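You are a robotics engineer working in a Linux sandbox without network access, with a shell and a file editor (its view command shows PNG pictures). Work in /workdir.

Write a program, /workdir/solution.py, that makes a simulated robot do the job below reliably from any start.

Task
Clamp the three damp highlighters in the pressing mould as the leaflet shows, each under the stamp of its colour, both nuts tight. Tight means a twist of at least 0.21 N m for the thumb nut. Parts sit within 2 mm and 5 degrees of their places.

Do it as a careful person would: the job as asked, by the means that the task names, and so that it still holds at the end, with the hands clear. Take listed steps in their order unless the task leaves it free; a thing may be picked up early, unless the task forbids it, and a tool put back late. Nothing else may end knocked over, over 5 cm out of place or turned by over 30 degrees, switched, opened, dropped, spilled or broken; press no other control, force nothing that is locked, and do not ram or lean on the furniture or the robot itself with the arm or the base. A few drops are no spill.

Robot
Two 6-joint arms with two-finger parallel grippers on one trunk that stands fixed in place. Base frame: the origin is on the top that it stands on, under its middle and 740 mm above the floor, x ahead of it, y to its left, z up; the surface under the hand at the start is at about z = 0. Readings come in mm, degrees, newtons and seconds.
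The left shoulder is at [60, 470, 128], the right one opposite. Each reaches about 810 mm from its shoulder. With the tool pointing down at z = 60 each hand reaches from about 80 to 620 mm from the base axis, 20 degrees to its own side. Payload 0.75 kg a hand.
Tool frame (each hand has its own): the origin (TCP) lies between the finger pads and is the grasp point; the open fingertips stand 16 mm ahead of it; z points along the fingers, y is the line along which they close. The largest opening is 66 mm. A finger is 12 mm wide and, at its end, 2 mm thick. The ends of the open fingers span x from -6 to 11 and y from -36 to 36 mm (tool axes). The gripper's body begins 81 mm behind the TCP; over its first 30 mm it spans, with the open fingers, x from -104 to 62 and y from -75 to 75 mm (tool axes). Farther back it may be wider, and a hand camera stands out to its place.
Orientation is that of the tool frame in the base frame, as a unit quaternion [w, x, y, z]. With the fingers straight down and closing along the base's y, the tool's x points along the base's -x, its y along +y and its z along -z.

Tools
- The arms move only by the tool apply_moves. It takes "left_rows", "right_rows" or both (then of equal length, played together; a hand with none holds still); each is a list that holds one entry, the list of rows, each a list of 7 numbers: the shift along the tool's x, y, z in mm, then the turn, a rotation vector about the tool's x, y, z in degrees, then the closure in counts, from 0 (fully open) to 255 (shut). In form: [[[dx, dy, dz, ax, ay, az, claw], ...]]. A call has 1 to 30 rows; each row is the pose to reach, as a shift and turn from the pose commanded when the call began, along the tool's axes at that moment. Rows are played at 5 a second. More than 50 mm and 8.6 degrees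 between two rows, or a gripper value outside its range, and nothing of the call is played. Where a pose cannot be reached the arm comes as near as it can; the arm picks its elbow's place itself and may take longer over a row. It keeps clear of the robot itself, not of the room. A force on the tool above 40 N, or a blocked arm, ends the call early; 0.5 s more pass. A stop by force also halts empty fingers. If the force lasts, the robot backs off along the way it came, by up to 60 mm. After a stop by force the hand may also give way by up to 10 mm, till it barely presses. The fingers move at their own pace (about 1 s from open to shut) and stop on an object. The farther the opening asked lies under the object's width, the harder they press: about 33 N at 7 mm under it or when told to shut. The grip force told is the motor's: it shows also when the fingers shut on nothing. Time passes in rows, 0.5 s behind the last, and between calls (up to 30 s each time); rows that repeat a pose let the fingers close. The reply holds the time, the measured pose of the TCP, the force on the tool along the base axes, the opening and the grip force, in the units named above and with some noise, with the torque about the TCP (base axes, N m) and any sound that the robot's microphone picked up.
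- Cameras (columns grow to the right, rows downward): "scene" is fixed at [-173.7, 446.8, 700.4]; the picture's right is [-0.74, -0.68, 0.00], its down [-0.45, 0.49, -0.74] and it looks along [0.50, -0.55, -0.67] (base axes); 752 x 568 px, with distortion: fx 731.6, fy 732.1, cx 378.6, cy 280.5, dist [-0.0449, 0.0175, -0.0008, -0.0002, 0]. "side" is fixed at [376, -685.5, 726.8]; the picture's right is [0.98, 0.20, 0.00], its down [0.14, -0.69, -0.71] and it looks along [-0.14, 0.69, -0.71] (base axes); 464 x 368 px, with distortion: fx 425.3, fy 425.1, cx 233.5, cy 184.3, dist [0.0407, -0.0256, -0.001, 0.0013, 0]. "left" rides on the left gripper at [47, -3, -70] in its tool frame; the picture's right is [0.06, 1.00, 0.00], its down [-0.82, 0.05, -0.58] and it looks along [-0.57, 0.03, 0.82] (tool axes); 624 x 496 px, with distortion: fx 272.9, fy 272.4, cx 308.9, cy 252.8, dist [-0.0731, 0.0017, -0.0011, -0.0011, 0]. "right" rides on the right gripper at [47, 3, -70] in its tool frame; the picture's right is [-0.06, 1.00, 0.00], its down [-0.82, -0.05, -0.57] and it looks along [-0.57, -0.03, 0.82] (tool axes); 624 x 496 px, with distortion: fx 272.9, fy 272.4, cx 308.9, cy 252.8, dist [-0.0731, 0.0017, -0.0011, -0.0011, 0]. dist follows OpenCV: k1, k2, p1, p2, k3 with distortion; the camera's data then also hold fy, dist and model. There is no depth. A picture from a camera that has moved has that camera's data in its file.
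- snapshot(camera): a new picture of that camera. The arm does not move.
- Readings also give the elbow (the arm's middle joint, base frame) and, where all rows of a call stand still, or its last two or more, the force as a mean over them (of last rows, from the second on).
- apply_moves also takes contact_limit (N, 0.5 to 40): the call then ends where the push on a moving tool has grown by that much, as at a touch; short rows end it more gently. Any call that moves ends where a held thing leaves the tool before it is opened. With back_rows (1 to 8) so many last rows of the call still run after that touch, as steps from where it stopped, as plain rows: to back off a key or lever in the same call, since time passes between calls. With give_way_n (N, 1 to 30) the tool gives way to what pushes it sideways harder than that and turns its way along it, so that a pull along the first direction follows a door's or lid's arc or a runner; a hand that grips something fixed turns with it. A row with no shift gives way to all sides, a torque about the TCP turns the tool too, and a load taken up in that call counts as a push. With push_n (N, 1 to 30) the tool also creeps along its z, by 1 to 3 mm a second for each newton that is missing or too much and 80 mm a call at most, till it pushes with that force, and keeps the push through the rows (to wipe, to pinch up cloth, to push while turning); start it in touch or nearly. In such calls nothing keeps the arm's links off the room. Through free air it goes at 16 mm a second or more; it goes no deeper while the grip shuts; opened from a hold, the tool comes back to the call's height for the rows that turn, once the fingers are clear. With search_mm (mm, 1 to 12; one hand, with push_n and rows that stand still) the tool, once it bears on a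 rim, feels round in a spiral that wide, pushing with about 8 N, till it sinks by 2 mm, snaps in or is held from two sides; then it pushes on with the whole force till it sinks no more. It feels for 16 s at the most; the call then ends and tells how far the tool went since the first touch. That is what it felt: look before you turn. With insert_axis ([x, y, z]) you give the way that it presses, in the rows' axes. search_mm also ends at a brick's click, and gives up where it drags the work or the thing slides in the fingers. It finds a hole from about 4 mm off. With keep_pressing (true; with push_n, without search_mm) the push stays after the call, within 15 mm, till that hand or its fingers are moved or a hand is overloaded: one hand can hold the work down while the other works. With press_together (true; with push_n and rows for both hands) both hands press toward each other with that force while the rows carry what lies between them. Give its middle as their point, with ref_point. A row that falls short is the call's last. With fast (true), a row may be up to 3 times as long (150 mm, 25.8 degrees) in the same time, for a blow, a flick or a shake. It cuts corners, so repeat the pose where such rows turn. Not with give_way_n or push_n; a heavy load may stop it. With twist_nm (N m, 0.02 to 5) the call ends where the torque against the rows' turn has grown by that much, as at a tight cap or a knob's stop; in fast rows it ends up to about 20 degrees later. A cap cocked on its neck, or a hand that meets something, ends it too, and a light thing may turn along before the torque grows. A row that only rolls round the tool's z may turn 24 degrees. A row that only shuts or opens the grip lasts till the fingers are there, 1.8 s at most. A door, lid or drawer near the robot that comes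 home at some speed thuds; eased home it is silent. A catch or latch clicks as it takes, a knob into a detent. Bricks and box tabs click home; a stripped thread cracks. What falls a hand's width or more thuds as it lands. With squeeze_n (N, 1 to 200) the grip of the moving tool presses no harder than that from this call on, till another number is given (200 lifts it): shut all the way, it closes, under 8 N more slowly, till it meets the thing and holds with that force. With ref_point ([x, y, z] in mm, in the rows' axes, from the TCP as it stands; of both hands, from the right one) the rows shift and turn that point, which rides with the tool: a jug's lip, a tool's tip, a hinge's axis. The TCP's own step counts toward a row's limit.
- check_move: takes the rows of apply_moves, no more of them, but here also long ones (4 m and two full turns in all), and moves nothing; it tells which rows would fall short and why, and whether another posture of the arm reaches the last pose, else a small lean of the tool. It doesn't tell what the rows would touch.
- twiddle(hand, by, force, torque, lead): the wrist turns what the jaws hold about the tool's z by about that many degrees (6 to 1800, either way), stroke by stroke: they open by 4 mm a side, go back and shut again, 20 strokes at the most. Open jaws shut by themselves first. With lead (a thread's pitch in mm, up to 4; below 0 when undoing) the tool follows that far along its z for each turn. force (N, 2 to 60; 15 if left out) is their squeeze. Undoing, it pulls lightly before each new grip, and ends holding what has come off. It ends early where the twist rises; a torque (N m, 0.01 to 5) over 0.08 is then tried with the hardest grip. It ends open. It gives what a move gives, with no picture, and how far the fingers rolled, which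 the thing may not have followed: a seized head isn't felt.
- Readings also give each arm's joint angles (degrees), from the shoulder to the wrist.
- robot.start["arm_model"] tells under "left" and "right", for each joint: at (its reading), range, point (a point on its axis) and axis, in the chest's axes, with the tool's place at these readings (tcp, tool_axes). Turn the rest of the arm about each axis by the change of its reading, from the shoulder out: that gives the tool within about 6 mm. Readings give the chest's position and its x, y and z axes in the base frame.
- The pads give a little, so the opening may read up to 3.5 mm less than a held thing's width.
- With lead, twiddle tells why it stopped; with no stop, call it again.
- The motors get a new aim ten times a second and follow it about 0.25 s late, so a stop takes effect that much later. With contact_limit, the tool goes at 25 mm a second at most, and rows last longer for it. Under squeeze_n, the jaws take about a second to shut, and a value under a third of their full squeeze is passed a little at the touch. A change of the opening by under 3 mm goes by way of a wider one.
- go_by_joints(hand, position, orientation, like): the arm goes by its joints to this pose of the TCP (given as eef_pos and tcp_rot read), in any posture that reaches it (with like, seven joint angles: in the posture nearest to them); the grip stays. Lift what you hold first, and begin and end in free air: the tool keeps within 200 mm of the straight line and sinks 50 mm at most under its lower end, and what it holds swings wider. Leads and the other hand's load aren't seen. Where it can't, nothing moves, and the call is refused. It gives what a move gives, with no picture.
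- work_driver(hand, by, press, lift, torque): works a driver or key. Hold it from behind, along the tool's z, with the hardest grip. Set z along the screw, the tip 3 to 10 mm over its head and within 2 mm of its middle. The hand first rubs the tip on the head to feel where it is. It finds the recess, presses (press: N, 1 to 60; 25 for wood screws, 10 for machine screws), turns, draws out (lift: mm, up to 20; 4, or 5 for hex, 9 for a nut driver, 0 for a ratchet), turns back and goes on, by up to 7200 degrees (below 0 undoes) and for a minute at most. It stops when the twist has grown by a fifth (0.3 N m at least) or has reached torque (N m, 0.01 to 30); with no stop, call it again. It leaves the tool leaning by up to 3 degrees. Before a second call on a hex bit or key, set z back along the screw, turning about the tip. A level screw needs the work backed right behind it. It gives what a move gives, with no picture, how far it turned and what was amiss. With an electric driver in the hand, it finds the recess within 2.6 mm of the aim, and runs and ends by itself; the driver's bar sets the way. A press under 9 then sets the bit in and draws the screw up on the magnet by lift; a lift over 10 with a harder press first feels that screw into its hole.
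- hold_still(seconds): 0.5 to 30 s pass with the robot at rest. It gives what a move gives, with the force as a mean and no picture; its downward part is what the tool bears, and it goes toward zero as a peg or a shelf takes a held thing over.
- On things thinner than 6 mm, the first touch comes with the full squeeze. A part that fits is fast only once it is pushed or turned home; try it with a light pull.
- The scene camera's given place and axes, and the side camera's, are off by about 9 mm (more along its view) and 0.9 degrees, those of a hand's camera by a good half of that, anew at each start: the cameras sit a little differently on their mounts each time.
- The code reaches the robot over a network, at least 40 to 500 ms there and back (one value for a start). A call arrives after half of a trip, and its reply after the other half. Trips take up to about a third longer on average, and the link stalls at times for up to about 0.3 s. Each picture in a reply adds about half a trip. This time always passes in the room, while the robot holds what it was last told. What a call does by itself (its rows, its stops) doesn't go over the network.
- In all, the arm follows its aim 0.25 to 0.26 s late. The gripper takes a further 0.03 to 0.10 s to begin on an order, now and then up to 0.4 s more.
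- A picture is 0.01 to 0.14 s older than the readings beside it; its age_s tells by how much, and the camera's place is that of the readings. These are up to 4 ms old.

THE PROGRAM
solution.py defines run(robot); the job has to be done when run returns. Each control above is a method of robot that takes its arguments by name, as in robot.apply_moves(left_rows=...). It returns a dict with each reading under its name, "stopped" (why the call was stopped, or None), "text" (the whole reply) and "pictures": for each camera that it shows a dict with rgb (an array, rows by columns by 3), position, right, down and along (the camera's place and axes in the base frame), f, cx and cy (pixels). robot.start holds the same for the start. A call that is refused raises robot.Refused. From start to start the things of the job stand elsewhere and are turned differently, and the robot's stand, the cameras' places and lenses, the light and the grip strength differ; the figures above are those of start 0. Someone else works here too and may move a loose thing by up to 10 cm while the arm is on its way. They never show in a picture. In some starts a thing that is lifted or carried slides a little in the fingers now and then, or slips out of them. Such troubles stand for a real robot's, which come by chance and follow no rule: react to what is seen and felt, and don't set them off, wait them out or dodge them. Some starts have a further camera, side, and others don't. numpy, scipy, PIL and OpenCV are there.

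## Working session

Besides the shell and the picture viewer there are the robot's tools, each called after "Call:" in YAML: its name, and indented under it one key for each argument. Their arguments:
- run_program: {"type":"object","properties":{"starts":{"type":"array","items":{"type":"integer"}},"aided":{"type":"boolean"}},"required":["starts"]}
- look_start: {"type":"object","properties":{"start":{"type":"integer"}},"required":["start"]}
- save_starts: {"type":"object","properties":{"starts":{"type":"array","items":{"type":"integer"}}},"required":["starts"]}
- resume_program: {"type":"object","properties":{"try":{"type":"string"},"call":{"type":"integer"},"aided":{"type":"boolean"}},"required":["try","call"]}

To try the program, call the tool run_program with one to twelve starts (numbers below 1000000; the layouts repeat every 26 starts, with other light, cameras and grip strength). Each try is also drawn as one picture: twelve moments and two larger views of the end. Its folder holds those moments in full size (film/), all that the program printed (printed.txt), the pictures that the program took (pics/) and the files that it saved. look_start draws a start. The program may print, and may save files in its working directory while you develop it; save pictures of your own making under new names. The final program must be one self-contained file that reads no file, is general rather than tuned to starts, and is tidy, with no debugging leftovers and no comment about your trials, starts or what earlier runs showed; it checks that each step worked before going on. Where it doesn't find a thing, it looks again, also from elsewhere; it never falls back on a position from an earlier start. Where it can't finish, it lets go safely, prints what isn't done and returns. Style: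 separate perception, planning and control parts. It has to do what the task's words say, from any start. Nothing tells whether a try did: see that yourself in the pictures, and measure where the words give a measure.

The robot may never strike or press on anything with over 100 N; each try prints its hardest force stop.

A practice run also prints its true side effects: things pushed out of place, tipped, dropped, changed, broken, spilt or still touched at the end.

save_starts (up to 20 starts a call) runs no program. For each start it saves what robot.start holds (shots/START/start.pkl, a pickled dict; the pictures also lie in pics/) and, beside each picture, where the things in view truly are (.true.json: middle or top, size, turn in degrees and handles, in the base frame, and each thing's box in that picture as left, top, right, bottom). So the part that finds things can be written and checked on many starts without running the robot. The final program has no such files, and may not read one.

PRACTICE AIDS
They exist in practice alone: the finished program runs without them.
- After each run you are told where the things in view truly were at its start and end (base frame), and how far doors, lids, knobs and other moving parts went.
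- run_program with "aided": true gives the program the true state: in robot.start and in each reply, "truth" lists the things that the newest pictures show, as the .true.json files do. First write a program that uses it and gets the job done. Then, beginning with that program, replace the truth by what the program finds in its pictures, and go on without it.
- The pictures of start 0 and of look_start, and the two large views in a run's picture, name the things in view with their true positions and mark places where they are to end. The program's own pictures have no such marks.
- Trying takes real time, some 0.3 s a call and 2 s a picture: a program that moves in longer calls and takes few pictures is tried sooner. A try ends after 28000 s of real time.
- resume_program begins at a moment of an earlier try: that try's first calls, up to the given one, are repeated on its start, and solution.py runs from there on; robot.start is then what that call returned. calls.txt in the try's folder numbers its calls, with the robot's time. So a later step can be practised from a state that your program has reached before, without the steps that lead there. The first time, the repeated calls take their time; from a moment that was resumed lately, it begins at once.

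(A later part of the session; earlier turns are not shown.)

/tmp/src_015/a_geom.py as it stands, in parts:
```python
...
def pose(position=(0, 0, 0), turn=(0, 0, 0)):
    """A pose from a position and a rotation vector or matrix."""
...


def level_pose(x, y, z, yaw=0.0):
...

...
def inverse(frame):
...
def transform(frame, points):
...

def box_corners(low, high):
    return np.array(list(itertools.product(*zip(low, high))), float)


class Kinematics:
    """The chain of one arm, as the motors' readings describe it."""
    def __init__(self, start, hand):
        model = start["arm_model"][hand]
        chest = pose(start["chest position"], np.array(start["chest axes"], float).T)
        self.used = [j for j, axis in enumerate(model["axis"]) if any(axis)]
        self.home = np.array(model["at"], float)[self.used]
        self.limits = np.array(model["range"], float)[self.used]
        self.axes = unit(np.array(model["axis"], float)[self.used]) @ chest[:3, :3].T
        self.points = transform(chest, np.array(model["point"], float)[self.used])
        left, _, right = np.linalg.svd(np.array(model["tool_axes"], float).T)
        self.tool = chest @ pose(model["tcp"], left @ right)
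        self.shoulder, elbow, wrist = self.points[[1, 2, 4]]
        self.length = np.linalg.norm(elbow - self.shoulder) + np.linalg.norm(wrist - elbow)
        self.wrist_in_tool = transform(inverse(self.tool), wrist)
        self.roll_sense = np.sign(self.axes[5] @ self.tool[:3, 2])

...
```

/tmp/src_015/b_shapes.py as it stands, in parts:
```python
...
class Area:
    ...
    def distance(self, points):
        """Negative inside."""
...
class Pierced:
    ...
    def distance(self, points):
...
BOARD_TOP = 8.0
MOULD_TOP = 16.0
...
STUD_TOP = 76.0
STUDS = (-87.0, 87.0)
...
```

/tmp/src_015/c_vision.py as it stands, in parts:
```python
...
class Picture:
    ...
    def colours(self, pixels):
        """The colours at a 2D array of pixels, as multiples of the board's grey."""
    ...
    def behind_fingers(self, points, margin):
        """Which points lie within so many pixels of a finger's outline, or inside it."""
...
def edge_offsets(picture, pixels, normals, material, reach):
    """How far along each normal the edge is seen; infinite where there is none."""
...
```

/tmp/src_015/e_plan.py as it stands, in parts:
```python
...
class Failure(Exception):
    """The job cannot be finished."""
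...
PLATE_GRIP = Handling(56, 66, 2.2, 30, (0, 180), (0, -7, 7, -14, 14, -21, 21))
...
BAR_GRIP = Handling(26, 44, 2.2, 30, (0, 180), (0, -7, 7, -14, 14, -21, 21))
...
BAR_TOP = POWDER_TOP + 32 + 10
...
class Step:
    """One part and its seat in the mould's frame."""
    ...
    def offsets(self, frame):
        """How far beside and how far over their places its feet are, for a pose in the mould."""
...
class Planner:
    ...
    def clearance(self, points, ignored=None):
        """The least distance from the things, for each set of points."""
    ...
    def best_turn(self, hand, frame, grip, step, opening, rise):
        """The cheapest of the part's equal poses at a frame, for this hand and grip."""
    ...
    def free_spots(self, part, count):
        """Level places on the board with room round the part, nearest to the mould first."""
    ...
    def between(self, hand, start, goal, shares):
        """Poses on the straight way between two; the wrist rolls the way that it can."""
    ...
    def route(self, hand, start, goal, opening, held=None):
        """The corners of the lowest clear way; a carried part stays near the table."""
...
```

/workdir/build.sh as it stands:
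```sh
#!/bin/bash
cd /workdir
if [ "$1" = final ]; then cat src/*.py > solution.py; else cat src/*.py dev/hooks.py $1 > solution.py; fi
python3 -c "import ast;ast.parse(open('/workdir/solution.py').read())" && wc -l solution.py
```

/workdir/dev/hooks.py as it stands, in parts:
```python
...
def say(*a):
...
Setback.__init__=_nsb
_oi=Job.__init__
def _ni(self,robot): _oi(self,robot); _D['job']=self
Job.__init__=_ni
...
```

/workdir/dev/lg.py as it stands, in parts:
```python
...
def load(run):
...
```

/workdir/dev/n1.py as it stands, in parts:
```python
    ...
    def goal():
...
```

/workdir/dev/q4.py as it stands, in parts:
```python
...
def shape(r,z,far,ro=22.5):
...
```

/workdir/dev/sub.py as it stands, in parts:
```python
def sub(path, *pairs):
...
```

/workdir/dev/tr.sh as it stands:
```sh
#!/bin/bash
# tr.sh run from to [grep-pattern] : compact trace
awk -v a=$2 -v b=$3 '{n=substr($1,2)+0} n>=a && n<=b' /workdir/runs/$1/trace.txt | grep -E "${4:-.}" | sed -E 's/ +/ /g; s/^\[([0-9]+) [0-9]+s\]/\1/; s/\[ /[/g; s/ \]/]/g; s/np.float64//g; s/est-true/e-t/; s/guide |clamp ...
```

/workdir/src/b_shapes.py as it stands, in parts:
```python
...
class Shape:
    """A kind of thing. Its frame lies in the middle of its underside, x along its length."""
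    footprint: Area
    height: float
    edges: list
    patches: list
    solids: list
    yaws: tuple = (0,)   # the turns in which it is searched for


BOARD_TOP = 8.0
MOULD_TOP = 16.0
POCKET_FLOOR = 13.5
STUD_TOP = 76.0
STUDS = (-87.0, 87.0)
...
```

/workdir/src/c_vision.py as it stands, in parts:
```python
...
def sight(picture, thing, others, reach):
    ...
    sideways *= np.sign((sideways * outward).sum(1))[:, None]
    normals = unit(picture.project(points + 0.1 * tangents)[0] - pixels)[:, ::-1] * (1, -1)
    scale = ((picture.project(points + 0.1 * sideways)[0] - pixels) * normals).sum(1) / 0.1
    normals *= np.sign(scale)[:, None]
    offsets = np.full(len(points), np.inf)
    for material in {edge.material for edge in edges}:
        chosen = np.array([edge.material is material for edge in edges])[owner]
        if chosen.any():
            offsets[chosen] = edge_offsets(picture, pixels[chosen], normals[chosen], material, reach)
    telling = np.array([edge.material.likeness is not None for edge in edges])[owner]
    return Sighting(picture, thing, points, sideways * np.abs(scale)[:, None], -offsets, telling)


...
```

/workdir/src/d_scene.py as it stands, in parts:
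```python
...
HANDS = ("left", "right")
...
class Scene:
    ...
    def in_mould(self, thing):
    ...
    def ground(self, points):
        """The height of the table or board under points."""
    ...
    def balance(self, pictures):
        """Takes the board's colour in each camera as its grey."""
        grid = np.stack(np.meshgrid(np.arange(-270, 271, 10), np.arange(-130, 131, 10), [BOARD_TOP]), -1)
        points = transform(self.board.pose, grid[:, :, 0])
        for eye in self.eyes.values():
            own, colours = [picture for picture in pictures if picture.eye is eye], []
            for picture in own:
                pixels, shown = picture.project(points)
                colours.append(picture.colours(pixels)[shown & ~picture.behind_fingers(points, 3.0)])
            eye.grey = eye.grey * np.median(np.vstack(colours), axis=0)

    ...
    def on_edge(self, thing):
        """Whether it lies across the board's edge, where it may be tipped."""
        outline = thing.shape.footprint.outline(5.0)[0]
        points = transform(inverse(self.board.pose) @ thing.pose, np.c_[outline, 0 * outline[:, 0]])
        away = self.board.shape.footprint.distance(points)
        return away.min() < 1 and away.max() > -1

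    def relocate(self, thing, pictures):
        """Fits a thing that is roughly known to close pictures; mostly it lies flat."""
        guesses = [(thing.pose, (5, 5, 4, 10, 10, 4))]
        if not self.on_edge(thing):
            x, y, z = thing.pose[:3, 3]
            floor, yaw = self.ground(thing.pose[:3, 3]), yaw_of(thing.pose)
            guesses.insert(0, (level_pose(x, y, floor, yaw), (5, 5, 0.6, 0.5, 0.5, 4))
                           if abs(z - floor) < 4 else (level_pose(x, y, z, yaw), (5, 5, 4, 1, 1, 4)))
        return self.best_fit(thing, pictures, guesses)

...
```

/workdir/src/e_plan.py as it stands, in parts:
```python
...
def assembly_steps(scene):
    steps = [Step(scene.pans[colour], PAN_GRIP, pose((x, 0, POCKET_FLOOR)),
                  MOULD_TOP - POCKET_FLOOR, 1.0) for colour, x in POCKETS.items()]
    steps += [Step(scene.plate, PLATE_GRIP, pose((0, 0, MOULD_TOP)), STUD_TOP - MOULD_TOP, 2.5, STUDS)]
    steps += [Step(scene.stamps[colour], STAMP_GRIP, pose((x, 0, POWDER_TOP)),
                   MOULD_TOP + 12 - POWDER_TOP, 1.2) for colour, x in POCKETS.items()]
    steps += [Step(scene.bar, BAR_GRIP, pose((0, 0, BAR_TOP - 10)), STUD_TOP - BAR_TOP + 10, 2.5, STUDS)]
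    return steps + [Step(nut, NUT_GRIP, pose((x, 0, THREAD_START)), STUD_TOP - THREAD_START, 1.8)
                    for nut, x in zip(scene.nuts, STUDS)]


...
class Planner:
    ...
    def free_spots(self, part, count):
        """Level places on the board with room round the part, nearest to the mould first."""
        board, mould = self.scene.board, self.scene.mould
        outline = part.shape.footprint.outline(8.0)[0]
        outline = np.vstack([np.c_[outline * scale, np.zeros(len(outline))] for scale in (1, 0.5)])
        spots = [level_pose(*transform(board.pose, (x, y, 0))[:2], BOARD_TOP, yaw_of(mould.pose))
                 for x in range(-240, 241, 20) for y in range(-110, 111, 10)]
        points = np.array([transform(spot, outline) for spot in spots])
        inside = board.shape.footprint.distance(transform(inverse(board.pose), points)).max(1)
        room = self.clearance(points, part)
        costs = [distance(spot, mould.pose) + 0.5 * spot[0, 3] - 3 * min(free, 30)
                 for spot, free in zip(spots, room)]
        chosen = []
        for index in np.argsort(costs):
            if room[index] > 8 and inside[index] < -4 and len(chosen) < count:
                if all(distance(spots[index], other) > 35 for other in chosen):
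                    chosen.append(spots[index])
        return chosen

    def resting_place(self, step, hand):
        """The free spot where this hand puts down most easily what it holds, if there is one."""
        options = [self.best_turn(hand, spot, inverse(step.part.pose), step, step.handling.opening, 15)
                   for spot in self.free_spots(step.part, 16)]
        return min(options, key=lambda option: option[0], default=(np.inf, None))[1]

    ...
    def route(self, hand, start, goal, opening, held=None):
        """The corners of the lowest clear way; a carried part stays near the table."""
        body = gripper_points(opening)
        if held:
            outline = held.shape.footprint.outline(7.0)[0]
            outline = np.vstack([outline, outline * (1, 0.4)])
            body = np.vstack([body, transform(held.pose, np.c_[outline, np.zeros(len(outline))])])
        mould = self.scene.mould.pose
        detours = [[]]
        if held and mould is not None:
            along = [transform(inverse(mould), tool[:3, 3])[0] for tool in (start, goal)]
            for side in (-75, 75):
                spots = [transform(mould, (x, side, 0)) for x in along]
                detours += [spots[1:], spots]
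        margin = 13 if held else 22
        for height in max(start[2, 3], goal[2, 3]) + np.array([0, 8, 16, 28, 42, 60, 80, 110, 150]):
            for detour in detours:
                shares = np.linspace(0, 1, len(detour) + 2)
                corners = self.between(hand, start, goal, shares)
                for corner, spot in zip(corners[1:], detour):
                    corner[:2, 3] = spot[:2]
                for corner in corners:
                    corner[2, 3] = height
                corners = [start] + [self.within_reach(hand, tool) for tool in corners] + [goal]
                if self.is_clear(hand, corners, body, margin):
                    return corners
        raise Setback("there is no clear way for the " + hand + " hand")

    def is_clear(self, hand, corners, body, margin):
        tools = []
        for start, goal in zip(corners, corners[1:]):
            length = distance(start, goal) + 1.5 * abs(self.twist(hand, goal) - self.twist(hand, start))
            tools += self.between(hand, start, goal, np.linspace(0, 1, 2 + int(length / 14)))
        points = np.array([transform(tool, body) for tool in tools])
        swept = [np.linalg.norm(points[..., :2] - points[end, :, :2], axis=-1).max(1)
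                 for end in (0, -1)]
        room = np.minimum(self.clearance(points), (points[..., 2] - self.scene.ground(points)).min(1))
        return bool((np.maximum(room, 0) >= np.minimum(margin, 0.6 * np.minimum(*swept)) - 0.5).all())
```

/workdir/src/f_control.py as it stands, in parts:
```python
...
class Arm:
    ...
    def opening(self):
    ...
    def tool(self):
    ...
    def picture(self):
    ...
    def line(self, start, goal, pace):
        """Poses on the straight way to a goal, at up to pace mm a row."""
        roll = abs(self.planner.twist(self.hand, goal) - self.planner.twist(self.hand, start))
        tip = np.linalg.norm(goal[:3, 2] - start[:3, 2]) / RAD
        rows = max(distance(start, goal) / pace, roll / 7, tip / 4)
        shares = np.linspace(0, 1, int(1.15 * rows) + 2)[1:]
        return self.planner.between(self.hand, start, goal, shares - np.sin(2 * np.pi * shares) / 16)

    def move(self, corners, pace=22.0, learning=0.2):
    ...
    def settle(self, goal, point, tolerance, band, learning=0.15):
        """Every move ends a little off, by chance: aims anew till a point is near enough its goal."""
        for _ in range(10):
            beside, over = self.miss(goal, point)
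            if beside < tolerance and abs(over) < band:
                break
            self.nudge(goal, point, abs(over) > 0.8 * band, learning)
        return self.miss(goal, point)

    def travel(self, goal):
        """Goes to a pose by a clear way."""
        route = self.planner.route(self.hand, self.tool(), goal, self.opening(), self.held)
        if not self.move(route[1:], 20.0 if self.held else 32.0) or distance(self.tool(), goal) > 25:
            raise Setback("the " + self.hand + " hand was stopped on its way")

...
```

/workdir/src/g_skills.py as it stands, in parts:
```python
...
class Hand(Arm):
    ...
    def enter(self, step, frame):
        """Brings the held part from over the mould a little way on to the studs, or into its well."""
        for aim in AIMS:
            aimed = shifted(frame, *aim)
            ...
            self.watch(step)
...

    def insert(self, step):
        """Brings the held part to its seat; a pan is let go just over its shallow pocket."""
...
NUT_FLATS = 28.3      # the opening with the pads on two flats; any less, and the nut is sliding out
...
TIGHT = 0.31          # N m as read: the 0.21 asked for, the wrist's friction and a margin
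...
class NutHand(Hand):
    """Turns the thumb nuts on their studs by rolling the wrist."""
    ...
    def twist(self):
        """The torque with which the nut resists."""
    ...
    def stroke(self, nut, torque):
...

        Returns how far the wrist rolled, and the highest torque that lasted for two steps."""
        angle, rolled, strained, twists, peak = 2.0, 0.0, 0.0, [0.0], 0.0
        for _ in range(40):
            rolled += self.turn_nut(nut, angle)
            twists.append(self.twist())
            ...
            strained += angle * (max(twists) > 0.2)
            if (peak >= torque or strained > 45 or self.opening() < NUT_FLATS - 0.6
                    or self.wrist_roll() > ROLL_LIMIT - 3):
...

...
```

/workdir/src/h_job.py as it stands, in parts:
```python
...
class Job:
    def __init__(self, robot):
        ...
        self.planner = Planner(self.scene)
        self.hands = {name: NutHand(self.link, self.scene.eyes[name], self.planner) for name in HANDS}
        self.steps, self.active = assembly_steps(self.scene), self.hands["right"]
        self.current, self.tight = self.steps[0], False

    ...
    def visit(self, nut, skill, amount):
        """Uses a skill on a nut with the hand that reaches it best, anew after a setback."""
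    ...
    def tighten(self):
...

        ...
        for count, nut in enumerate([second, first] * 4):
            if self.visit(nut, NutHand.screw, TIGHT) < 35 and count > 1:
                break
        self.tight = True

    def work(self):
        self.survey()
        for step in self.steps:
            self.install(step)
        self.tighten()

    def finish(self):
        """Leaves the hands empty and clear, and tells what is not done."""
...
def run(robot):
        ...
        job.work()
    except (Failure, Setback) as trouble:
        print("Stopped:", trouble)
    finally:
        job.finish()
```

```bash
cd /workdir; ls shots | tr '\n' ' '; ls shots/0 shots/0/pics; python3 - <<'E'
import json,glob,cv2,numpy as np
tiles=[];leaf=[]
for s in range(26):
    f=glob.glob(f'/workdir/shots/{s}/pics/*scene.true.json')
    if not f: print('none',s); continue
    T=json.load(open(f[0])); im=cv2.imread(f[0].replace('.true.json','.png'))
    L=T if isinstance(T,list) else T.get('things',T)
    if s==0: print([ (x['name']) for x in L]); print(L[0])
    for x in L:
        if 'mould base' in x['name']:
            b=x.get('box') ; cx,cy=(b[0]+b[2])//2,(b[1]+b[3])//2
            t=cv2.copyMakeBorder(im,70,70,70,70,0)[int(cy):int(cy)+140,int(cx):int(cx)+140]; t=cv2.resize(t,None,fx=1.3,fy=1.3); cv2.putText(t,str(s),(2,14),0,0.5,(0,255,255)); tiles.append(t)
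while len(tiles)%7: tiles.append(0*tiles[0])
cv2.imwrite('/workdir/pics/t1.png',np.vstack([np.hstack(tiles[i:i+7]) for i in range(0,len(tiles),7)]))
E
```

```text
0 1 10 11 12 13 14 15 16 17 18 19 2 20 21 22 23 24 25 3 4 5 6 7 8 9 shots/0:
pics
start.pkl

shots/0/pics:
000_left.json
000_left.png
000_left.true.json
000_right.json
000_right.png
000_right.true.json
000_scene.json
000_scene.png
000_scene.true.json
000_side.json
000_side.png
000_side.true.json
['damp gold pan', 'gold stamp', 'damp rose pan', 'rose stamp', 'damp bronze pan', 'bronze stamp', 'guide plate', 'clamp bar', 'thumb nut', 'thumb nut', 'mould base', 'grey work board', 'mould leaflet', 'white wash cloth']
{'name': 'damp gold pan', 'centre': [380.0, 168.0, 19.0], 'size': [44.0, 44.0, 8.0], 'yaw': 90.0, 'tilt': 0, 'foot_top_z': [15.0, 23.0], 'box': [175, 371, 213, 403]}
```

View /workdir/pics/t1.png

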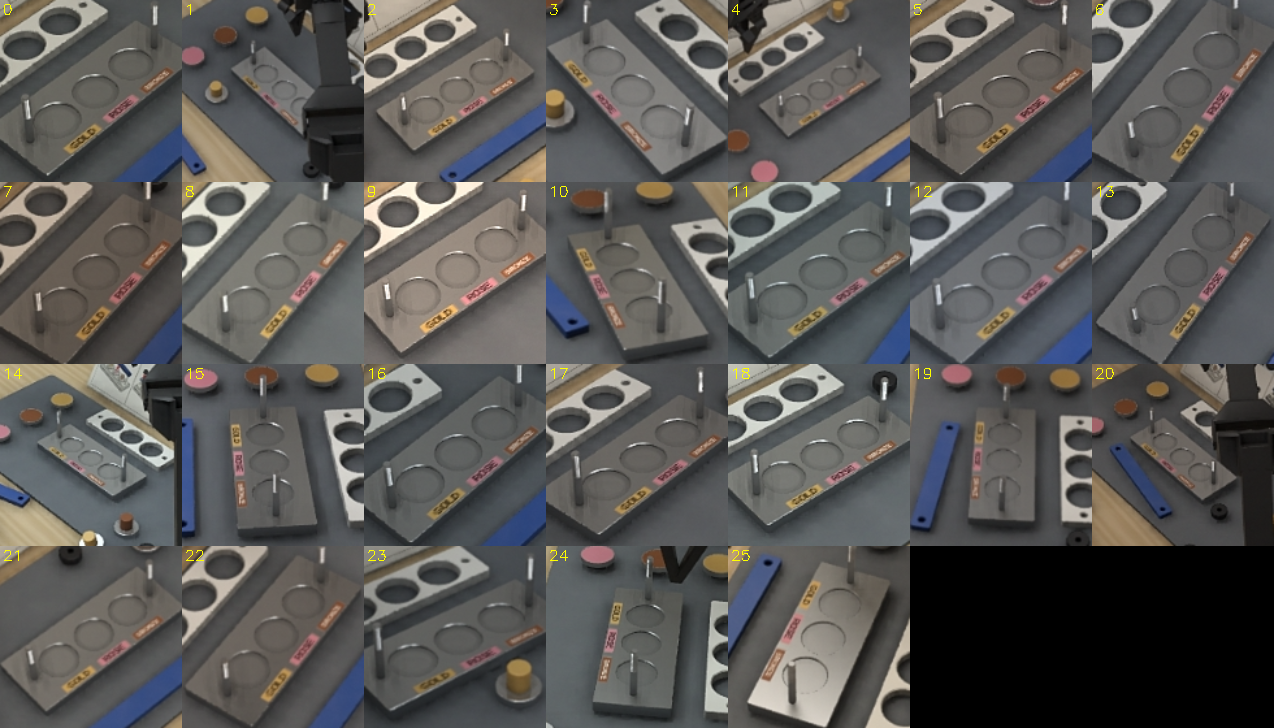

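```bash
cd /workdir; cp -r src /tmp/src_018; cat dev/sub.py; awk 'length>100{print FILENAME": "FNR": "length}' src/*.py; python3 -m pyflakes --version; python3 -m pycodestyle --version; python3 - <<'E'
exec(open('/workdir/dev/sub.py').read())
sub('/workdir/src/g_skills.py',
('''        angle, rolled, strained, twists, peak = 2.0, 0.0, 0.0, [0.0], 0.0
''','''        angle, rolled, strained, twists, peak = 2.0, 0.0, 0.0, [0.0], 0.0
        narrowest = min(self.opening(), NUT_FLATS) - 0.6
'''),
('self.opening() < NUT_FLATS - 0.6','self.opening() < narrowest'))
sub('/workdir/src/h_job.py',
('''            if self.visit(nut, NutHand.screw, TIGHT) < 35 and count > 1:
                break
        self.tight = True
''','''            if self.visit(nut, NutHand.screw, TIGHT) < 35 and count > 1:
                break
        else:
            raise Failure("the nuts keep coming loose")
        for nut in self.scene.nuts:
            if abs(self.scene.in_mould(nut)[2, 3] - BAR_TOP) > 3:
                raise Failure("the " + nut.name + " is fast, but not down on the bar")
        self.tight = True
'''),
('''    except (Failure, Setback) as trouble:
        print("Stopped:", trouble)
    finally:
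        job.finish()''','''    except Exception as trouble:   # whatever ends the work, the hands let go safely
        print("Stopped:", trouble)
    job.finish()'''))
E
grep -n "Stopped" dev/hooks.py src/*.py
```

```text
def sub(path, *pairs):
    path='/workdir/'+path; s=open(path).read()
    for a,b in pairs:
        assert s.count(a)==1,(path,a,s.count(a))
        s=s.replace(a,b)
    open(path,'w').write(s)
def span(path,a,b,new):
    path='/workdir/'+path; s=open(path).read(); assert s.count(a)==1,(a,s.count(a)); i=s.index(a); j=s.index(b,i+1) if b else len(s)
    open(path,'w').write(s[:i]+new+s[j:])
src/c_vision.py: 246: 101
src/d_scene.py: 93: 105
src/d_scene.py: 99: 101
src/d_scene.py: 185: 101
src/e_plan.py: 64: 103
src/e_plan.py: 67: 105
src/e_plan.py: 184: 103
src/e_plan.py: 247: 104
src/e_plan.py: 252: 102
src/e_plan.py: 253: 102
src/f_control.py: 157: 101
src/f_control.py: 189: 102
src/f_control.py: 200: 101
src/g_skills.py: 135: 102
src/h_job.py: 20: 102
src/h_job.py:210:        print("Stopped:", trouble)
python3.13: No module named pyflakes
python3.13: No module named pycodestyle
Traceback (most recent call last):
  File "<stdin>", line 2, in <module>
  File "<string>", line 2, in sub
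FileNotFoundError: [Errno 2] No such file or directory: '/workdir//workdir/src/g_skills.py'
```

```bash
cd /workdir; python3 - <<'E'
exec(open('/workdir/dev/sub.py').read())
sub('src/g_skills.py',
('''        angle, rolled, strained, twists, peak = 2.0, 0.0, 0.0, [0.0], 0.0
''','''        angle, rolled, strained, twists, peak = 2.0, 0.0, 0.0, [0.0], 0.0
        narrowest = min(self.opening(), NUT_FLATS) - 0.6
'''),
('self.opening() < NUT_FLATS - 0.6','self.opening() < narrowest'),
('"""Brings the held part from over the mould a little way on to the studs, or into its well."""',
 '"""Brings the held part from over the mould a little way on to its studs or into its well."""'.replace('from over the mould ','')))
sub('src/h_job.py',
('''            if self.visit(nut, NutHand.screw, TIGHT) < 35 and count > 1:
                break
        self.tight = True
''','''            if self.visit(nut, NutHand.screw, TIGHT) < 35 and count > 1:
                break
        else:
            raise Failure("the nuts keep coming loose")
        for nut in self.scene.nuts:
            if abs(self.scene.in_mould(nut)[2, 3] - BAR_TOP) > 3:
                raise Failure("the " + nut.name + " is fast, but not down on the bar")
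        self.tight = True
'''),
('''    except (Failure, Setback) as trouble:
        print("Stopped:", trouble)
    finally:
        job.finish()''','''    except Exception as trouble:   # whatever ends the work, the hands let go safely
        print("Stopped:", trouble)
    job.finish()'''),
('''        self.hands = {name: NutHand(self.link, self.scene.eyes[name], self.planner) for name in HANDS}
''','''        self.hands = {name: NutHand(self.link, eye, self.planner)
                      for name, eye in self.scene.eyes.items()}
'''))
sub('src/c_vision.py',
('''            offsets[chosen] = edge_offsets(picture, pixels[chosen], normals[chosen], material, reach)
''','''            offsets[chosen] = edge_offsets(picture, pixels[chosen], normals[chosen],
                                           material, reach)
'''))
sub('src/d_scene.py',
('''        grid = np.stack(np.meshgrid(np.arange(-270, 271, 10), np.arange(-130, 131, 10), [BOARD_TOP]), -1)
        points = transform(self.board.pose, grid[:, :, 0])
''','''        grid = np.meshgrid(np.arange(-270, 271, 10), np.arange(-130, 131, 10), [BOARD_TOP])
        points = transform(self.board.pose, np.stack(grid, -1)[:, :, 0])
'''),
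('''                colours.append(picture.colours(pixels)[shown & ~picture.behind_fingers(points, 3.0)])
''','''                shown &= ~picture.behind_fingers(points, 3.0)
                colours.append(picture.colours(pixels)[shown])
'''),
('''        points = transform(inverse(self.board.pose) @ thing.pose, np.c_[outline, 0 * outline[:, 0]])
        away = self.board.shape.footprint.distance(points)
''','''        points = transform(inverse(self.board.pose) @ thing.pose, thing.shape.base_points(5.0))
        away = self.board.shape.footprint.distance(points)
'''),
('''        outline = thing.shape.footprint.outline(5.0)[0]
''',''),
('''            guesses.insert(0, (level_pose(x, y, floor, yaw), (5, 5, 0.6, 0.5, 0.5, 4))
                           if abs(z - floor) < 4 else (level_pose(x, y, z, yaw), (5, 5, 4, 1, 1, 4)))
''','''            if abs(z - floor) < 4:
                guesses.insert(0, (level_pose(x, y, floor, yaw), (5, 5, 0.6, 0.5, 0.5, 4)))
            else:
                guesses.insert(0, (level_pose(x, y, z, yaw), (5, 5, 4, 1, 1, 4)))
'''))
sub('src/b_shapes.py',
('''    yaws: tuple = (0,)   # the turns in which it is searched for
''','''    yaws: tuple = (0,)   # the turns in which it is searched for

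    def base_points(self, spacing):
        """Points round its underside."""
        outline = self.footprint.outline(spacing)[0]
        return np.c_[outline, np.zeros(len(outline))]
'''))
sub('src/e_plan.py',
('''    steps += [Step(scene.plate, PLATE_GRIP, pose((0, 0, MOULD_TOP)), STUD_TOP - MOULD_TOP, 2.5, STUDS)]
''','''    steps += [Step(scene.plate, PLATE_GRIP, pose((0, 0, MOULD_TOP)),
                   STUD_TOP - MOULD_TOP, 2.5, STUDS)]
'''),
('''    steps += [Step(scene.bar, BAR_GRIP, pose((0, 0, BAR_TOP - 10)), STUD_TOP - BAR_TOP + 10, 2.5, STUDS)]
''','''    steps += [Step(scene.bar, BAR_GRIP, pose((0, 0, BAR_TOP - 10)),
                   STUD_TOP - BAR_TOP + 10, 2.5, STUDS)]
'''),
('''        outline = part.shape.footprint.outline(8.0)[0]
        outline = np.vstack([np.c_[outline * scale, np.zeros(len(outline))] for scale in (1, 0.5)])
''','''        outline = np.vstack([part.shape.base_points(8.0) * scale for scale in (1, 0.5)])
'''),
('''        options = [self.best_turn(hand, spot, inverse(step.part.pose), step, step.handling.opening, 15)
                   for spot in self.free_spots(step.part, 16)]
''','''        grip = inverse(step.part.pose)
        options = [self.best_turn(hand, spot, grip, step, step.handling.opening, 15)
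                   for spot in self.free_spots(step.part, 16)]
'''),
('''            outline = held.shape.footprint.outline(7.0)[0]
            outline = np.vstack([outline, outline * (1, 0.4)])
            body = np.vstack([body, transform(held.pose, np.c_[outline, np.zeros(len(outline))])])
''','''            outline = held.shape.base_points(7.0)
            body = np.vstack([body, transform(held.pose, np.r_[outline, outline * (1, 0.4, 1)])])
'''),
('''            length = distance(start, goal) + 1.5 * abs(self.twist(hand, goal) - self.twist(hand, start))
''','''            roll = abs(self.twist(hand, goal) - self.twist(hand, start))
            length = distance(start, goal) + 1.5 * roll
'''),
('''        room = np.minimum(self.clearance(points), (points[..., 2] - self.scene.ground(points)).min(1))
        return bool((np.maximum(room, 0) >= np.minimum(margin, 0.6 * np.minimum(*swept)) - 0.5).all())
''','''        over_ground = (points[..., 2] - self.scene.ground(points)).min(1)
        room = np.maximum(np.minimum(self.clearance(points), over_ground), 0)
        return bool((room >= np.minimum(margin, 0.6 * np.minimum(*swept)) - 0.5).all())
'''))
sub('src/f_control.py',
('''        return self.planner.between(self.hand, start, goal, shares - np.sin(2 * np.pi * shares) / 16)
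''','''        eased = shares - np.sin(2 * np.pi * shares) / 16
        return self.planner.between(self.hand, start, goal, eased)
'''),
('"""Every move ends a little off, by chance: aims anew till a point is near enough its goal."""',
 '"""Every move ends a little off: aims anew till a point is near enough its goal."""'),
('''        if not self.move(route[1:], 20.0 if self.held else 32.0) or distance(self.tool(), goal) > 25:
''','''        pace = 20.0 if self.held else 32.0
        if not self.move(route[1:], pace) or distance(self.tool(), goal) > 25:
'''))
# two blank lines before every section heading
import glob
for f in sorted(glob.glob('src/*.py'))[1:]:
    s=open(f).read(); open(f,'w').write('\n\n'+s.lstrip('\n').rstrip('\n')+'\n')
sub('dev/hooks.py',('''_oi=Job.__init__
''','''_ow=Job.work
def _nw(self):
    try: _ow(self)
    except Exception: say(_tb.format_exc()); raise
Job.work=_nw
_oi=Job.__init__
'''))
E
awk 'length>100{print FILENAME": "FNR": "length}' src/*.py; ./build.sh; python3 - <<'E'
import ast,re,glob
src=''.join(open(f).read() for f in sorted(glob.glob('/workdir/src/*.py')))
t=ast.parse(src)
names=[n.name for n in ast.walk(t) if isinstance(n,(ast.FunctionDef,ast.ClassDef))]+[x.id for n in t.body if isinstance(n,ast.Assign) for x in n.targets if isinstance(x,ast.Name)]
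print([n for n in set(names) if len(re.findall(r'\b'+n+r'\b',src))<2])
attrs=set(re.findall(r'self\.(\w+)',src)); print([a for a in attrs if len(re.findall(r'\b'+a+r'\b',src))<2])
E
```

```text
2148 solution.py
['box_corners']
['limits']
```

```bash
cd /workdir; python3 - <<'E'
exec(open('/workdir/dev/sub.py').read())
sub('src/a_geom.py',('''def box_corners(low, high):
    return np.array(list(itertools.product(*zip(low, high))), float)


''',''),('''        self.limits = np.array(model["range"], float)[self.used]
''',''))
E
./build.sh
```

```text
2143 solution.py
```

Call:
run_program:
  starts: [104,105,106,107,108,110]
  aided: true

```text
start 104: the program ran to its end; ended at 939 s after 633 calls; force stops 0; side effects: none; picture: runs/019_start104/film.png
truly, at the start (base frame, mm): damp gold pan middle [380.0, 168.0, 19.0], turned 90.0 degrees; gold stamp middle [409.0, -196.0, 24.0], turned -56.0 degrees; damp rose pan middle [220.0, 168.0, 19.0], turned 90.0 degrees; rose stamp middle [433.0, -296.0, 22.0], turned 137.0 degrees; damp bronze pan middle [300.0, 168.0, 19.0], turned 90.0 degrees; bronze stamp middle [117.0, -206.0, 16.0], turned 38.0 degrees; guide plate middle [400.0, -10.0, 14.0], turned -90.0 degrees; clamp bar middle [195.0, -10.0, 13.0], turned -90.0 degrees; thumb nut middle [103.0, -329.0, 9.0], turned -165.0 degrees; thumb nut middle [308.0, -274.0, 17.0], turned 81.0 degrees; mould base middle [295.0, -10.0, 46.0], turned -90.0 degrees; grey work board middle [300.0, -10.0, 8.0], turned -90.0 degrees; mould leaflet middle [559.0, 52.0, 133.0], turned -89.0 degrees; white wash cloth middle [255.0, -442.0, 19.0]
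truly, at the end (base frame, mm): damp gold pan middle [296.0, 42.0, 25.0], turned 75.0 degrees; gold stamp middle [295.0, 42.0, 45.0], turned 3.0 degrees; damp rose pan middle [295.0, -10.0, 25.0], turned 90.0 degrees; rose stamp middle [295.0, -10.0, 45.0], turned -165.0 degrees; damp bronze pan middle [295.0, -62.0, 25.0], turned 8.0 degrees; bronze stamp middle [295.0, -62.0, 45.0], turned 60.0 degrees; guide plate middle [295.0, -10.0, 30.0], turned -90.0 degrees; clamp bar middle [295.0, -11.0, 66.0], turned -90.0 degrees; thumb nut middle [295.0, 77.0, 80.0], turned 90.0 degrees; thumb nut middle [295.0, -97.0, 80.0], turned -173.0 degrees; white wash cloth middle [255.0, -442.0, 19.0]; mould base middle [295.0, -10.0, 46.0], turned -90.0 degrees; grey work board middle [300.0, -10.0, 8.0], turned -90.0 degrees; white tray middle [75.0, -662.0, 18.0], turned -90.0 degrees
the left hand was stopped on its way
the right hand was stopped on its way
Done: the mould is clamped.

start 105: the program ran to its end; ended at 914 s after 608 calls; force stops 0; side effects: none; picture: runs/019_start105/film.png
truly, at the start (base frame, mm): damp gold pan middle [430.0, 168.0, 19.0], turned 90.0 degrees; gold stamp middle [250.0, 71.0, 24.0], turned 71.0 degrees; damp rose pan middle [270.0, 168.0, 19.0], turned 90.0 degrees; rose stamp middle [337.0, -330.0, 16.0], turned -73.0 degrees; damp bronze pan middle [350.0, 168.0, 19.0], turned 90.0 degrees; bronze stamp middle [477.0, -304.0, 21.0], turned -150.0 degrees; guide plate middle [472.0, -97.0, 14.0], turned 88.0 degrees; clamp bar middle [139.0, 60.0, 5.0], turned 82.0 degrees; thumb nut middle [200.0, -195.0, 10.0], turned -120.0 degrees; thumb nut middle [267.0, -169.0, 17.0], turned 70.0 degrees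; mould base middle [345.0, -10.0, 46.0], turned -90.0 degrees; grey work board middle [350.0, -10.0, 8.0], turned -90.0 degrees; mould leaflet middle [615.0, -10.0, 133.0], turned -90.0 degrees; white wash cloth middle [305.0, -442.0, 19.0]
truly, at the end (base frame, mm): damp gold pan middle [345.0, 42.0, 25.0], turned 105.0 degrees; gold stamp middle [346.0, 42.0, 45.0], turned 86.0 degrees; damp rose pan middle [345.0, -10.0, 25.0], turned 60.0 degrees; rose stamp middle [346.0, -10.0, 45.0], turned -86.0 degrees; damp bronze pan middle [345.0, -62.0, 25.0], turned 74.0 degrees; bronze stamp middle [346.0, -61.0, 45.0], turned -119.0 degrees; guide plate middle [345.0, -10.0, 30.0], turned 90.0 degrees; clamp bar middle [345.0, -10.0, 66.0], turned 90.0 degrees; thumb nut middle [345.0, -97.0, 80.0], turned 56.0 degrees; thumb nut middle [346.0, 77.0, 80.0], turned -57.0 degrees; white wash cloth middle [305.0, -442.0, 19.0]; mould base middle [345.0, -10.0, 46.0], turned -90.0 degrees; white tray middle [125.0, -662.0, 18.0], turned -90.0 degrees; grey work board middle [350.0, -10.0, 8.0], turned -90.0 degrees
Done: the mould is clamped.

start 106: the program ran to its end; ended at 798 s after 602 calls; force stops 0; side effects: none; picture: runs/019_start106/film.png
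truly, at the start (base frame, mm): damp gold pan middle [430.0, 118.0, 19.0], turned 90.0 degrees; gold stamp middle [166.0, -29.0, 16.0], turned 177.0 degrees; damp rose pan middle [270.0, 118.0, 19.0], turned 90.0 degrees; rose stamp middle [359.0, -356.0, 20.0], turned 135.0 degrees; damp bronze pan middle [350.0, 118.0, 19.0], turned 90.0 degrees; bronze stamp middle [325.0, -250.0, 24.0], turned -48.0 degrees; guide plate middle [450.0, -60.0, 14.0], turned -90.0 degrees; clamp bar middle [245.0, -60.0, 13.0], turned -90.0 degrees; thumb nut middle [156.0, -107.0, 9.0], turned 9.0 degrees; thumb nut middle [148.0, -287.0, 9.0], turned -85.0 degrees; mould base middle [345.0, -60.0, 46.0], turned -90.0 degrees; grey work board middle [350.0, -60.0, 8.0], turned -90.0 degrees; mould leaflet middle [605.0, -47.0, 133.0], turned -89.0 degrees; white wash cloth middle [305.0, -492.0, 19.0]
truly, at the end (base frame, mm): damp gold pan middle [345.0, -8.0, 25.0], turned 60.0 degrees; gold stamp middle [345.0, -7.0, 45.0], turned 176.0 degrees; damp rose pan middle [345.0, -60.0, 25.0], turned 149.0 degrees; rose stamp middle [345.0, -59.0, 45.0], turned -166.0 degrees; damp bronze pan middle [345.0, -112.0, 25.0], turned 75.0 degrees; bronze stamp middle [346.0, -112.0, 45.0], turned -18.0 degrees; guide plate middle [345.0, -60.0, 30.0], turned -90.0 degrees; clamp bar middle [345.0, -60.0, 66.0], turned -90.0 degrees; thumb nut middle [345.0, 27.0, 80.0], turned -88.0 degrees; thumb nut middle [345.0, -147.0, 80.0], turned -29.0 degrees; white wash cloth middle [305.0, -492.0, 19.0]; mould base middle [345.0, -60.0, 46.0], turned -90.0 degrees; grey work board middle [350.0, -60.0, 8.0], turned -90.0 degrees; white tray middle [125.0, -712.0, 18.0], turned -90.0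 degrees
Done: the mould is clamped.

start 107: the program ran to its end; ended at 482 s after 285 calls; force stops 0; side effects: none; picture: runs/019_start107/film.png
truly, at the start (base frame, mm): damp gold pan middle [380.0, 168.0, 19.0], turned 90.0 degrees; gold stamp middle [212.0, 16.0, 24.0], turned 154.0 degrees; damp rose pan middle [220.0, 168.0, 19.0], turned 90.0 degrees; rose stamp middle [310.0, -194.0, 24.0], turned 64.0 degrees; damp bronze pan middle [300.0, 168.0, 19.0], turned 90.0 degrees; bronze stamp middle [116.0, 57.0, 16.0], turned 53.0 degrees; guide plate middle [400.0, -10.0, 14.0], turned -90.0 degrees; clamp bar middle [138.0, -140.0, 12.0], turned -179.0 degrees; thumb nut middle [202.0, -231.0, 17.0], turned 91.0 degrees; thumb nut middle [273.0, -278.0, 17.0], turned 107.0 degrees; mould base middle [295.0, -10.0, 46.0], turned -90.0 degrees; grey work board middle [300.0, -10.0, 8.0], turned -90.0 degrees; mould leaflet middle [565.0, -10.0, 133.0], turned -90.0 degrees; white wash cloth middle [255.0, -442.0, 19.0]
truly, at the end (base frame, mm): damp gold pan middle [295.0, 42.0, 26.0], turned 75.0 degrees; gold stamp middle [295.0, 42.0, 45.0], turned -175.0 degrees; damp rose pan middle [295.0, -10.0, 26.0], turned 91.0 degrees; rose stamp middle [295.0, -11.0, 45.0], turned 57.0 degrees; damp bronze pan middle [295.0, -62.0, 26.0], turned 109.0 degrees; bronze stamp middle [296.0, -62.0, 45.0], turned 53.0 degrees; guide plate middle [296.0, -10.0, 30.0], turned -90.0 degrees; clamp bar middle [72.0, -115.0, 9.0], turned 177.0 degrees; thumb nut middle [202.0, -231.0, 17.0], turned 90.0 degrees; thumb nut middle [273.0, -278.0, 17.0], turned 107.0 degrees; white wash cloth middle [255.0, -442.0, 19.0]; mould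 base middle [295.0, -10.0, 46.0], turned -90.0 degrees; grey work board middle [300.0, -10.0, 8.0], turned -90.0 degrees; white tray middle [75.0, -662.0, 18.0], turned -90.0 degrees
the clamp bar has moved
there is no clear way for the right hand
there is no clear way for the right hand
there is no clear way for the right hand
there is no clear way for the right hand
there is no clear way for the right hand
there is no clear way for the right hand
there is no clear way for the right hand
there is no clear way for the right hand
there is no clear way for the right hand
Stopped: the clamp bar could not be seated
Not done: the clamp bar is not in its place; the first nut is not in its place; the second nut is not in its place; the nuts are not tight

start 108: the program ran to its end; ended at 900 s after 623 calls; force stops 0; side effects: none; picture: runs/019_start108/film.png
truly, at the start (base frame, mm): damp gold pan middle [380.0, 168.0, 19.0], turned 90.0 degrees; gold stamp middle [424.0, -155.0, 24.0], turned 62.0 degrees; damp rose pan middle [220.0, 168.0, 19.0], turned 90.0 degrees; rose stamp middle [281.0, -331.0, 16.0], turned 6.0 degrees; damp bronze pan middle [300.0, 168.0, 19.0], turned 90.0 degrees; bronze stamp middle [140.0, -155.0, 20.0], turned -120.0 degrees; guide plate middle [413.0, 6.0, 14.0], turned 92.0 degrees; clamp bar middle [117.0, -4.0, 5.0], turned -89.0 degrees; thumb nut middle [367.0, -386.0, 9.0], turned 5.0 degrees; thumb nut middle [210.0, -281.0, 17.0], turned 156.0 degrees; mould base middle [295.0, -10.0, 46.0], turned -90.0 degrees; grey work board middle [300.0, -10.0, 8.0], turned -90.0 degrees; mould leaflet middle [565.0, -10.0, 133.0], turned -90.0 degrees; white wash cloth middle [255.0, -442.0, 19.0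]
truly, at the end (base frame, mm): damp gold pan middle [294.0, 42.0, 25.0], turned 106.0 degrees; gold stamp middle [294.0, 42.0, 45.0], turned 62.0 degrees; damp rose pan middle [295.0, -10.0, 25.0], turned 120.0 degrees; rose stamp middle [295.0, -10.0, 45.0], turned 6.0 degrees; damp bronze pan middle [295.0, -62.0, 25.0], turned 75.0 degrees; bronze stamp middle [295.0, -61.0, 45.0], turned -151.0 degrees; guide plate middle [295.0, -10.0, 30.0], turned 90.0 degrees; clamp bar middle [295.0, -10.0, 66.0], turned -90.0 degrees; thumb nut middle [295.0, -97.0, 80.0], turned 101.0 degrees; thumb nut middle [294.0, 77.0, 80.0], turned 50.0 degrees; white wash cloth middle [255.0, -442.0, 19.0]; mould base middle [294.0, -10.0, 46.0], turned -90.0 degrees; grey work board middle [300.0, -10.0, 8.0], turned -90.0 degrees; white tray middle [75.0, -662.0, 18.0], turned -90.0 degrees
the first nut has moved
Done: the mould is clamped.

start 110: the program ran to its end; ended at 794 s after 561 calls; force stops 0; side effects: none; picture: runs/019_start110/film.png
truly, at the start (base frame, mm): damp gold pan middle [380.0, 168.0, 19.0], turned 90.0 degrees; gold stamp middle [231.0, -321.0, 16.0], turned -39.0 degrees; damp rose pan middle [220.0, 168.0, 19.0], turned 90.0 degrees; rose stamp middle [337.0, -200.0, 24.0], turned -2.0 degrees; damp bronze pan middle [300.0, 168.0, 19.0], turned 90.0 degrees; bronze stamp middle [90.0, 3.0, 16.0], turned 122.0 degrees; guide plate middle [400.0, -10.0, 14.0], turned -90.0 degrees; clamp bar middle [133.0, -149.0, 11.0], turned 22.0 degrees; thumb nut middle [436.0, -149.0, 17.0], turned 94.0 degrees; thumb nut middle [199.0, -234.0, 17.0], turned -174.0 degrees; mould base middle [295.0, -10.0, 46.0], turned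 -90.0 degrees; grey work board middle [300.0, -10.0, 8.0], turned -90.0 degrees; mould leaflet middle [565.0, -10.0, 133.0], turned -90.0 degrees; white wash cloth middle [255.0, -442.0, 19.0]
truly, at the end (base frame, mm): damp gold pan middle [294.0, 42.0, 25.0], turned 59.0 degrees; gold stamp middle [294.0, 42.0, 45.0], turned -127.0 degrees; damp rose pan middle [295.0, -10.0, 25.0], turned 120.0 degrees; rose stamp middle [295.0, -9.0, 45.0], turned -2.0 degrees; damp bronze pan middle [295.0, -62.0, 25.0], turned 105.0 degrees; bronze stamp middle [295.0, -61.0, 45.0], turned 78.0 degrees; guide plate middle [295.0, -10.0, 30.0], turned -90.0 degrees; clamp bar middle [295.0, -10.0, 66.0], turned 90.0 degrees; thumb nut middle [295.0, -97.0, 80.0], turned -101.0 degrees; thumb nut middle [294.0, 77.0, 80.0], turned 81.0 degrees; white wash cloth middle [255.0, -442.0, 19.0]; mould base middle [295.0, -10.0, 46.0], turned -90.0 degrees; grey work board middle [300.0, -10.0, 8.0], turned -90.0 degrees; white tray middle [75.0, -662.0, 18.0], turned -90.0 degrees
Done: the mould is clamped.
```

```bash
cd /workdir; W=220 dev/tr.sh 019_start107 255 285 | grep -v nudge | head -60; echo; W=260 dev/tr.sh 019_start104 0 2000 'reply|SETBACK'
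```

```text
255 find bar (False,) [75.3 -115.3 3.] yaw -3.0 tilt [-2.2 2.2] | e-t [3.1 -0.1 -1.] ttilt 2 tz [0.0, 18.0]
255 choose bar right lean 0 spot None
257 move right 18 [77.5 -114.7 95.4] err [-0.4 1.2 0.2 -0.2 -0.1 -0.1] F [0.1, 0.8, 1.9]
258 reloc bar 1.00 [74.8 -115.3 2.1] yaw -3.2 tilt [-3.1 -1.1] | e-t [2.6 -0.4 -1.9] ttilt 2 tz [0.0, 18.0]
258 SETBACK there is no clear way for the right hand
260 move right 3 [76.9 -114.4 114.1] err [-0.2 0.3 -0.2 0.1 0. -0.] F [-0.1, -0.6, -3.3]
260 choose bar right lean 0 spot None
261 SETBACK there is no clear way for the right hand
263 move right 3 [76.8 -113.4 134.9] err [-0.6 -0.4 -1.7 -0.2 0. -0.1] F [-0.2, -0.8, -3.6]
263 choose bar right lean 0 spot None
264 SETBACK there is no clear way for the right hand
266 move right 3 [76.2 -113.4 154.4] err [-0.2 -0.1 -0.9 -0.1 0. -0.] F [0.9, 0.0, -2.5]
266 choose bar right lean 0 spot None
267 SETBACK there is no clear way for the right hand
269 move right 3 [75.8 -113.4 174.6] err [-0. -0.2 -1.6 -0.2 -0.1 0.1] F [0.0, -0.4, -2.1]
269 choose bar right lean 0 spot None
270 SETBACK there is no clear way for the right hand
272 move right 3 [75.5 -113.2 194.4] err [-0.1 0.8 -0.6 -0.1 -0. 0.2] F [-0.4, 0.3, -2.8]
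272 choose bar right lean 0 spot None
273 SETBACK there is no clear way for the right hand
275 move right 3 [75.4 -112.5 215.8] err [-0.1 -0.5 0.1 -0.2 -0. 0.1] F [0.5, -0.9, -2.5]
275 choose bar right lean 0 spot None
276 SETBACK there is no clear way for the right hand
278 move right 3 [75.3 -112.8 236.9] err [-0.4 -0.8 0. -0.1 -0. 0.1] F [-1.2, 1.1, -3.4]
278 choose bar right lean 0 spot None
279 SETBACK there is no clear way for the right hand
281 move right 3 [75. -113.2 258.1] err [-0.1 0.2 -0.7 -0. 0.1 -0.2] F [0.7, -4.1, -3.9]
281 choose bar right lean 0 spot None
282 SETBACK there is no clear way for the right hand
284 move right 3 [74.9 -112.7 278.] err [-0.4 0.4 -1.2 -0. -0. -0.] F [0.0, -4.6, -2.7]
284 Traceback (most recent call last):
285 move right 15 [220. -330. 200.] err [0.7 -1.6 1.7 0. 0.2 -0.] F [-0.6, 1.0, 2.2]
285 cpu 38.76

78 reply apply_moves stopped in row 8 (left hand): the held thing left the tool; the commanded pose is now the measured one | stopped in row 8 (left hand): the held thing left the tool; the commanded pose is now the measured one
78 SETBACK the left hand was stopped on its way
212 reply apply_moves stopped in row 12 (right hand): the held thing left the tool; the commanded pose is now the measured one | stopped in row 12 (right hand): the held thing left the tool; the commanded pose is now the measured one
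212 SETBACK the right hand was stopped on its way
```

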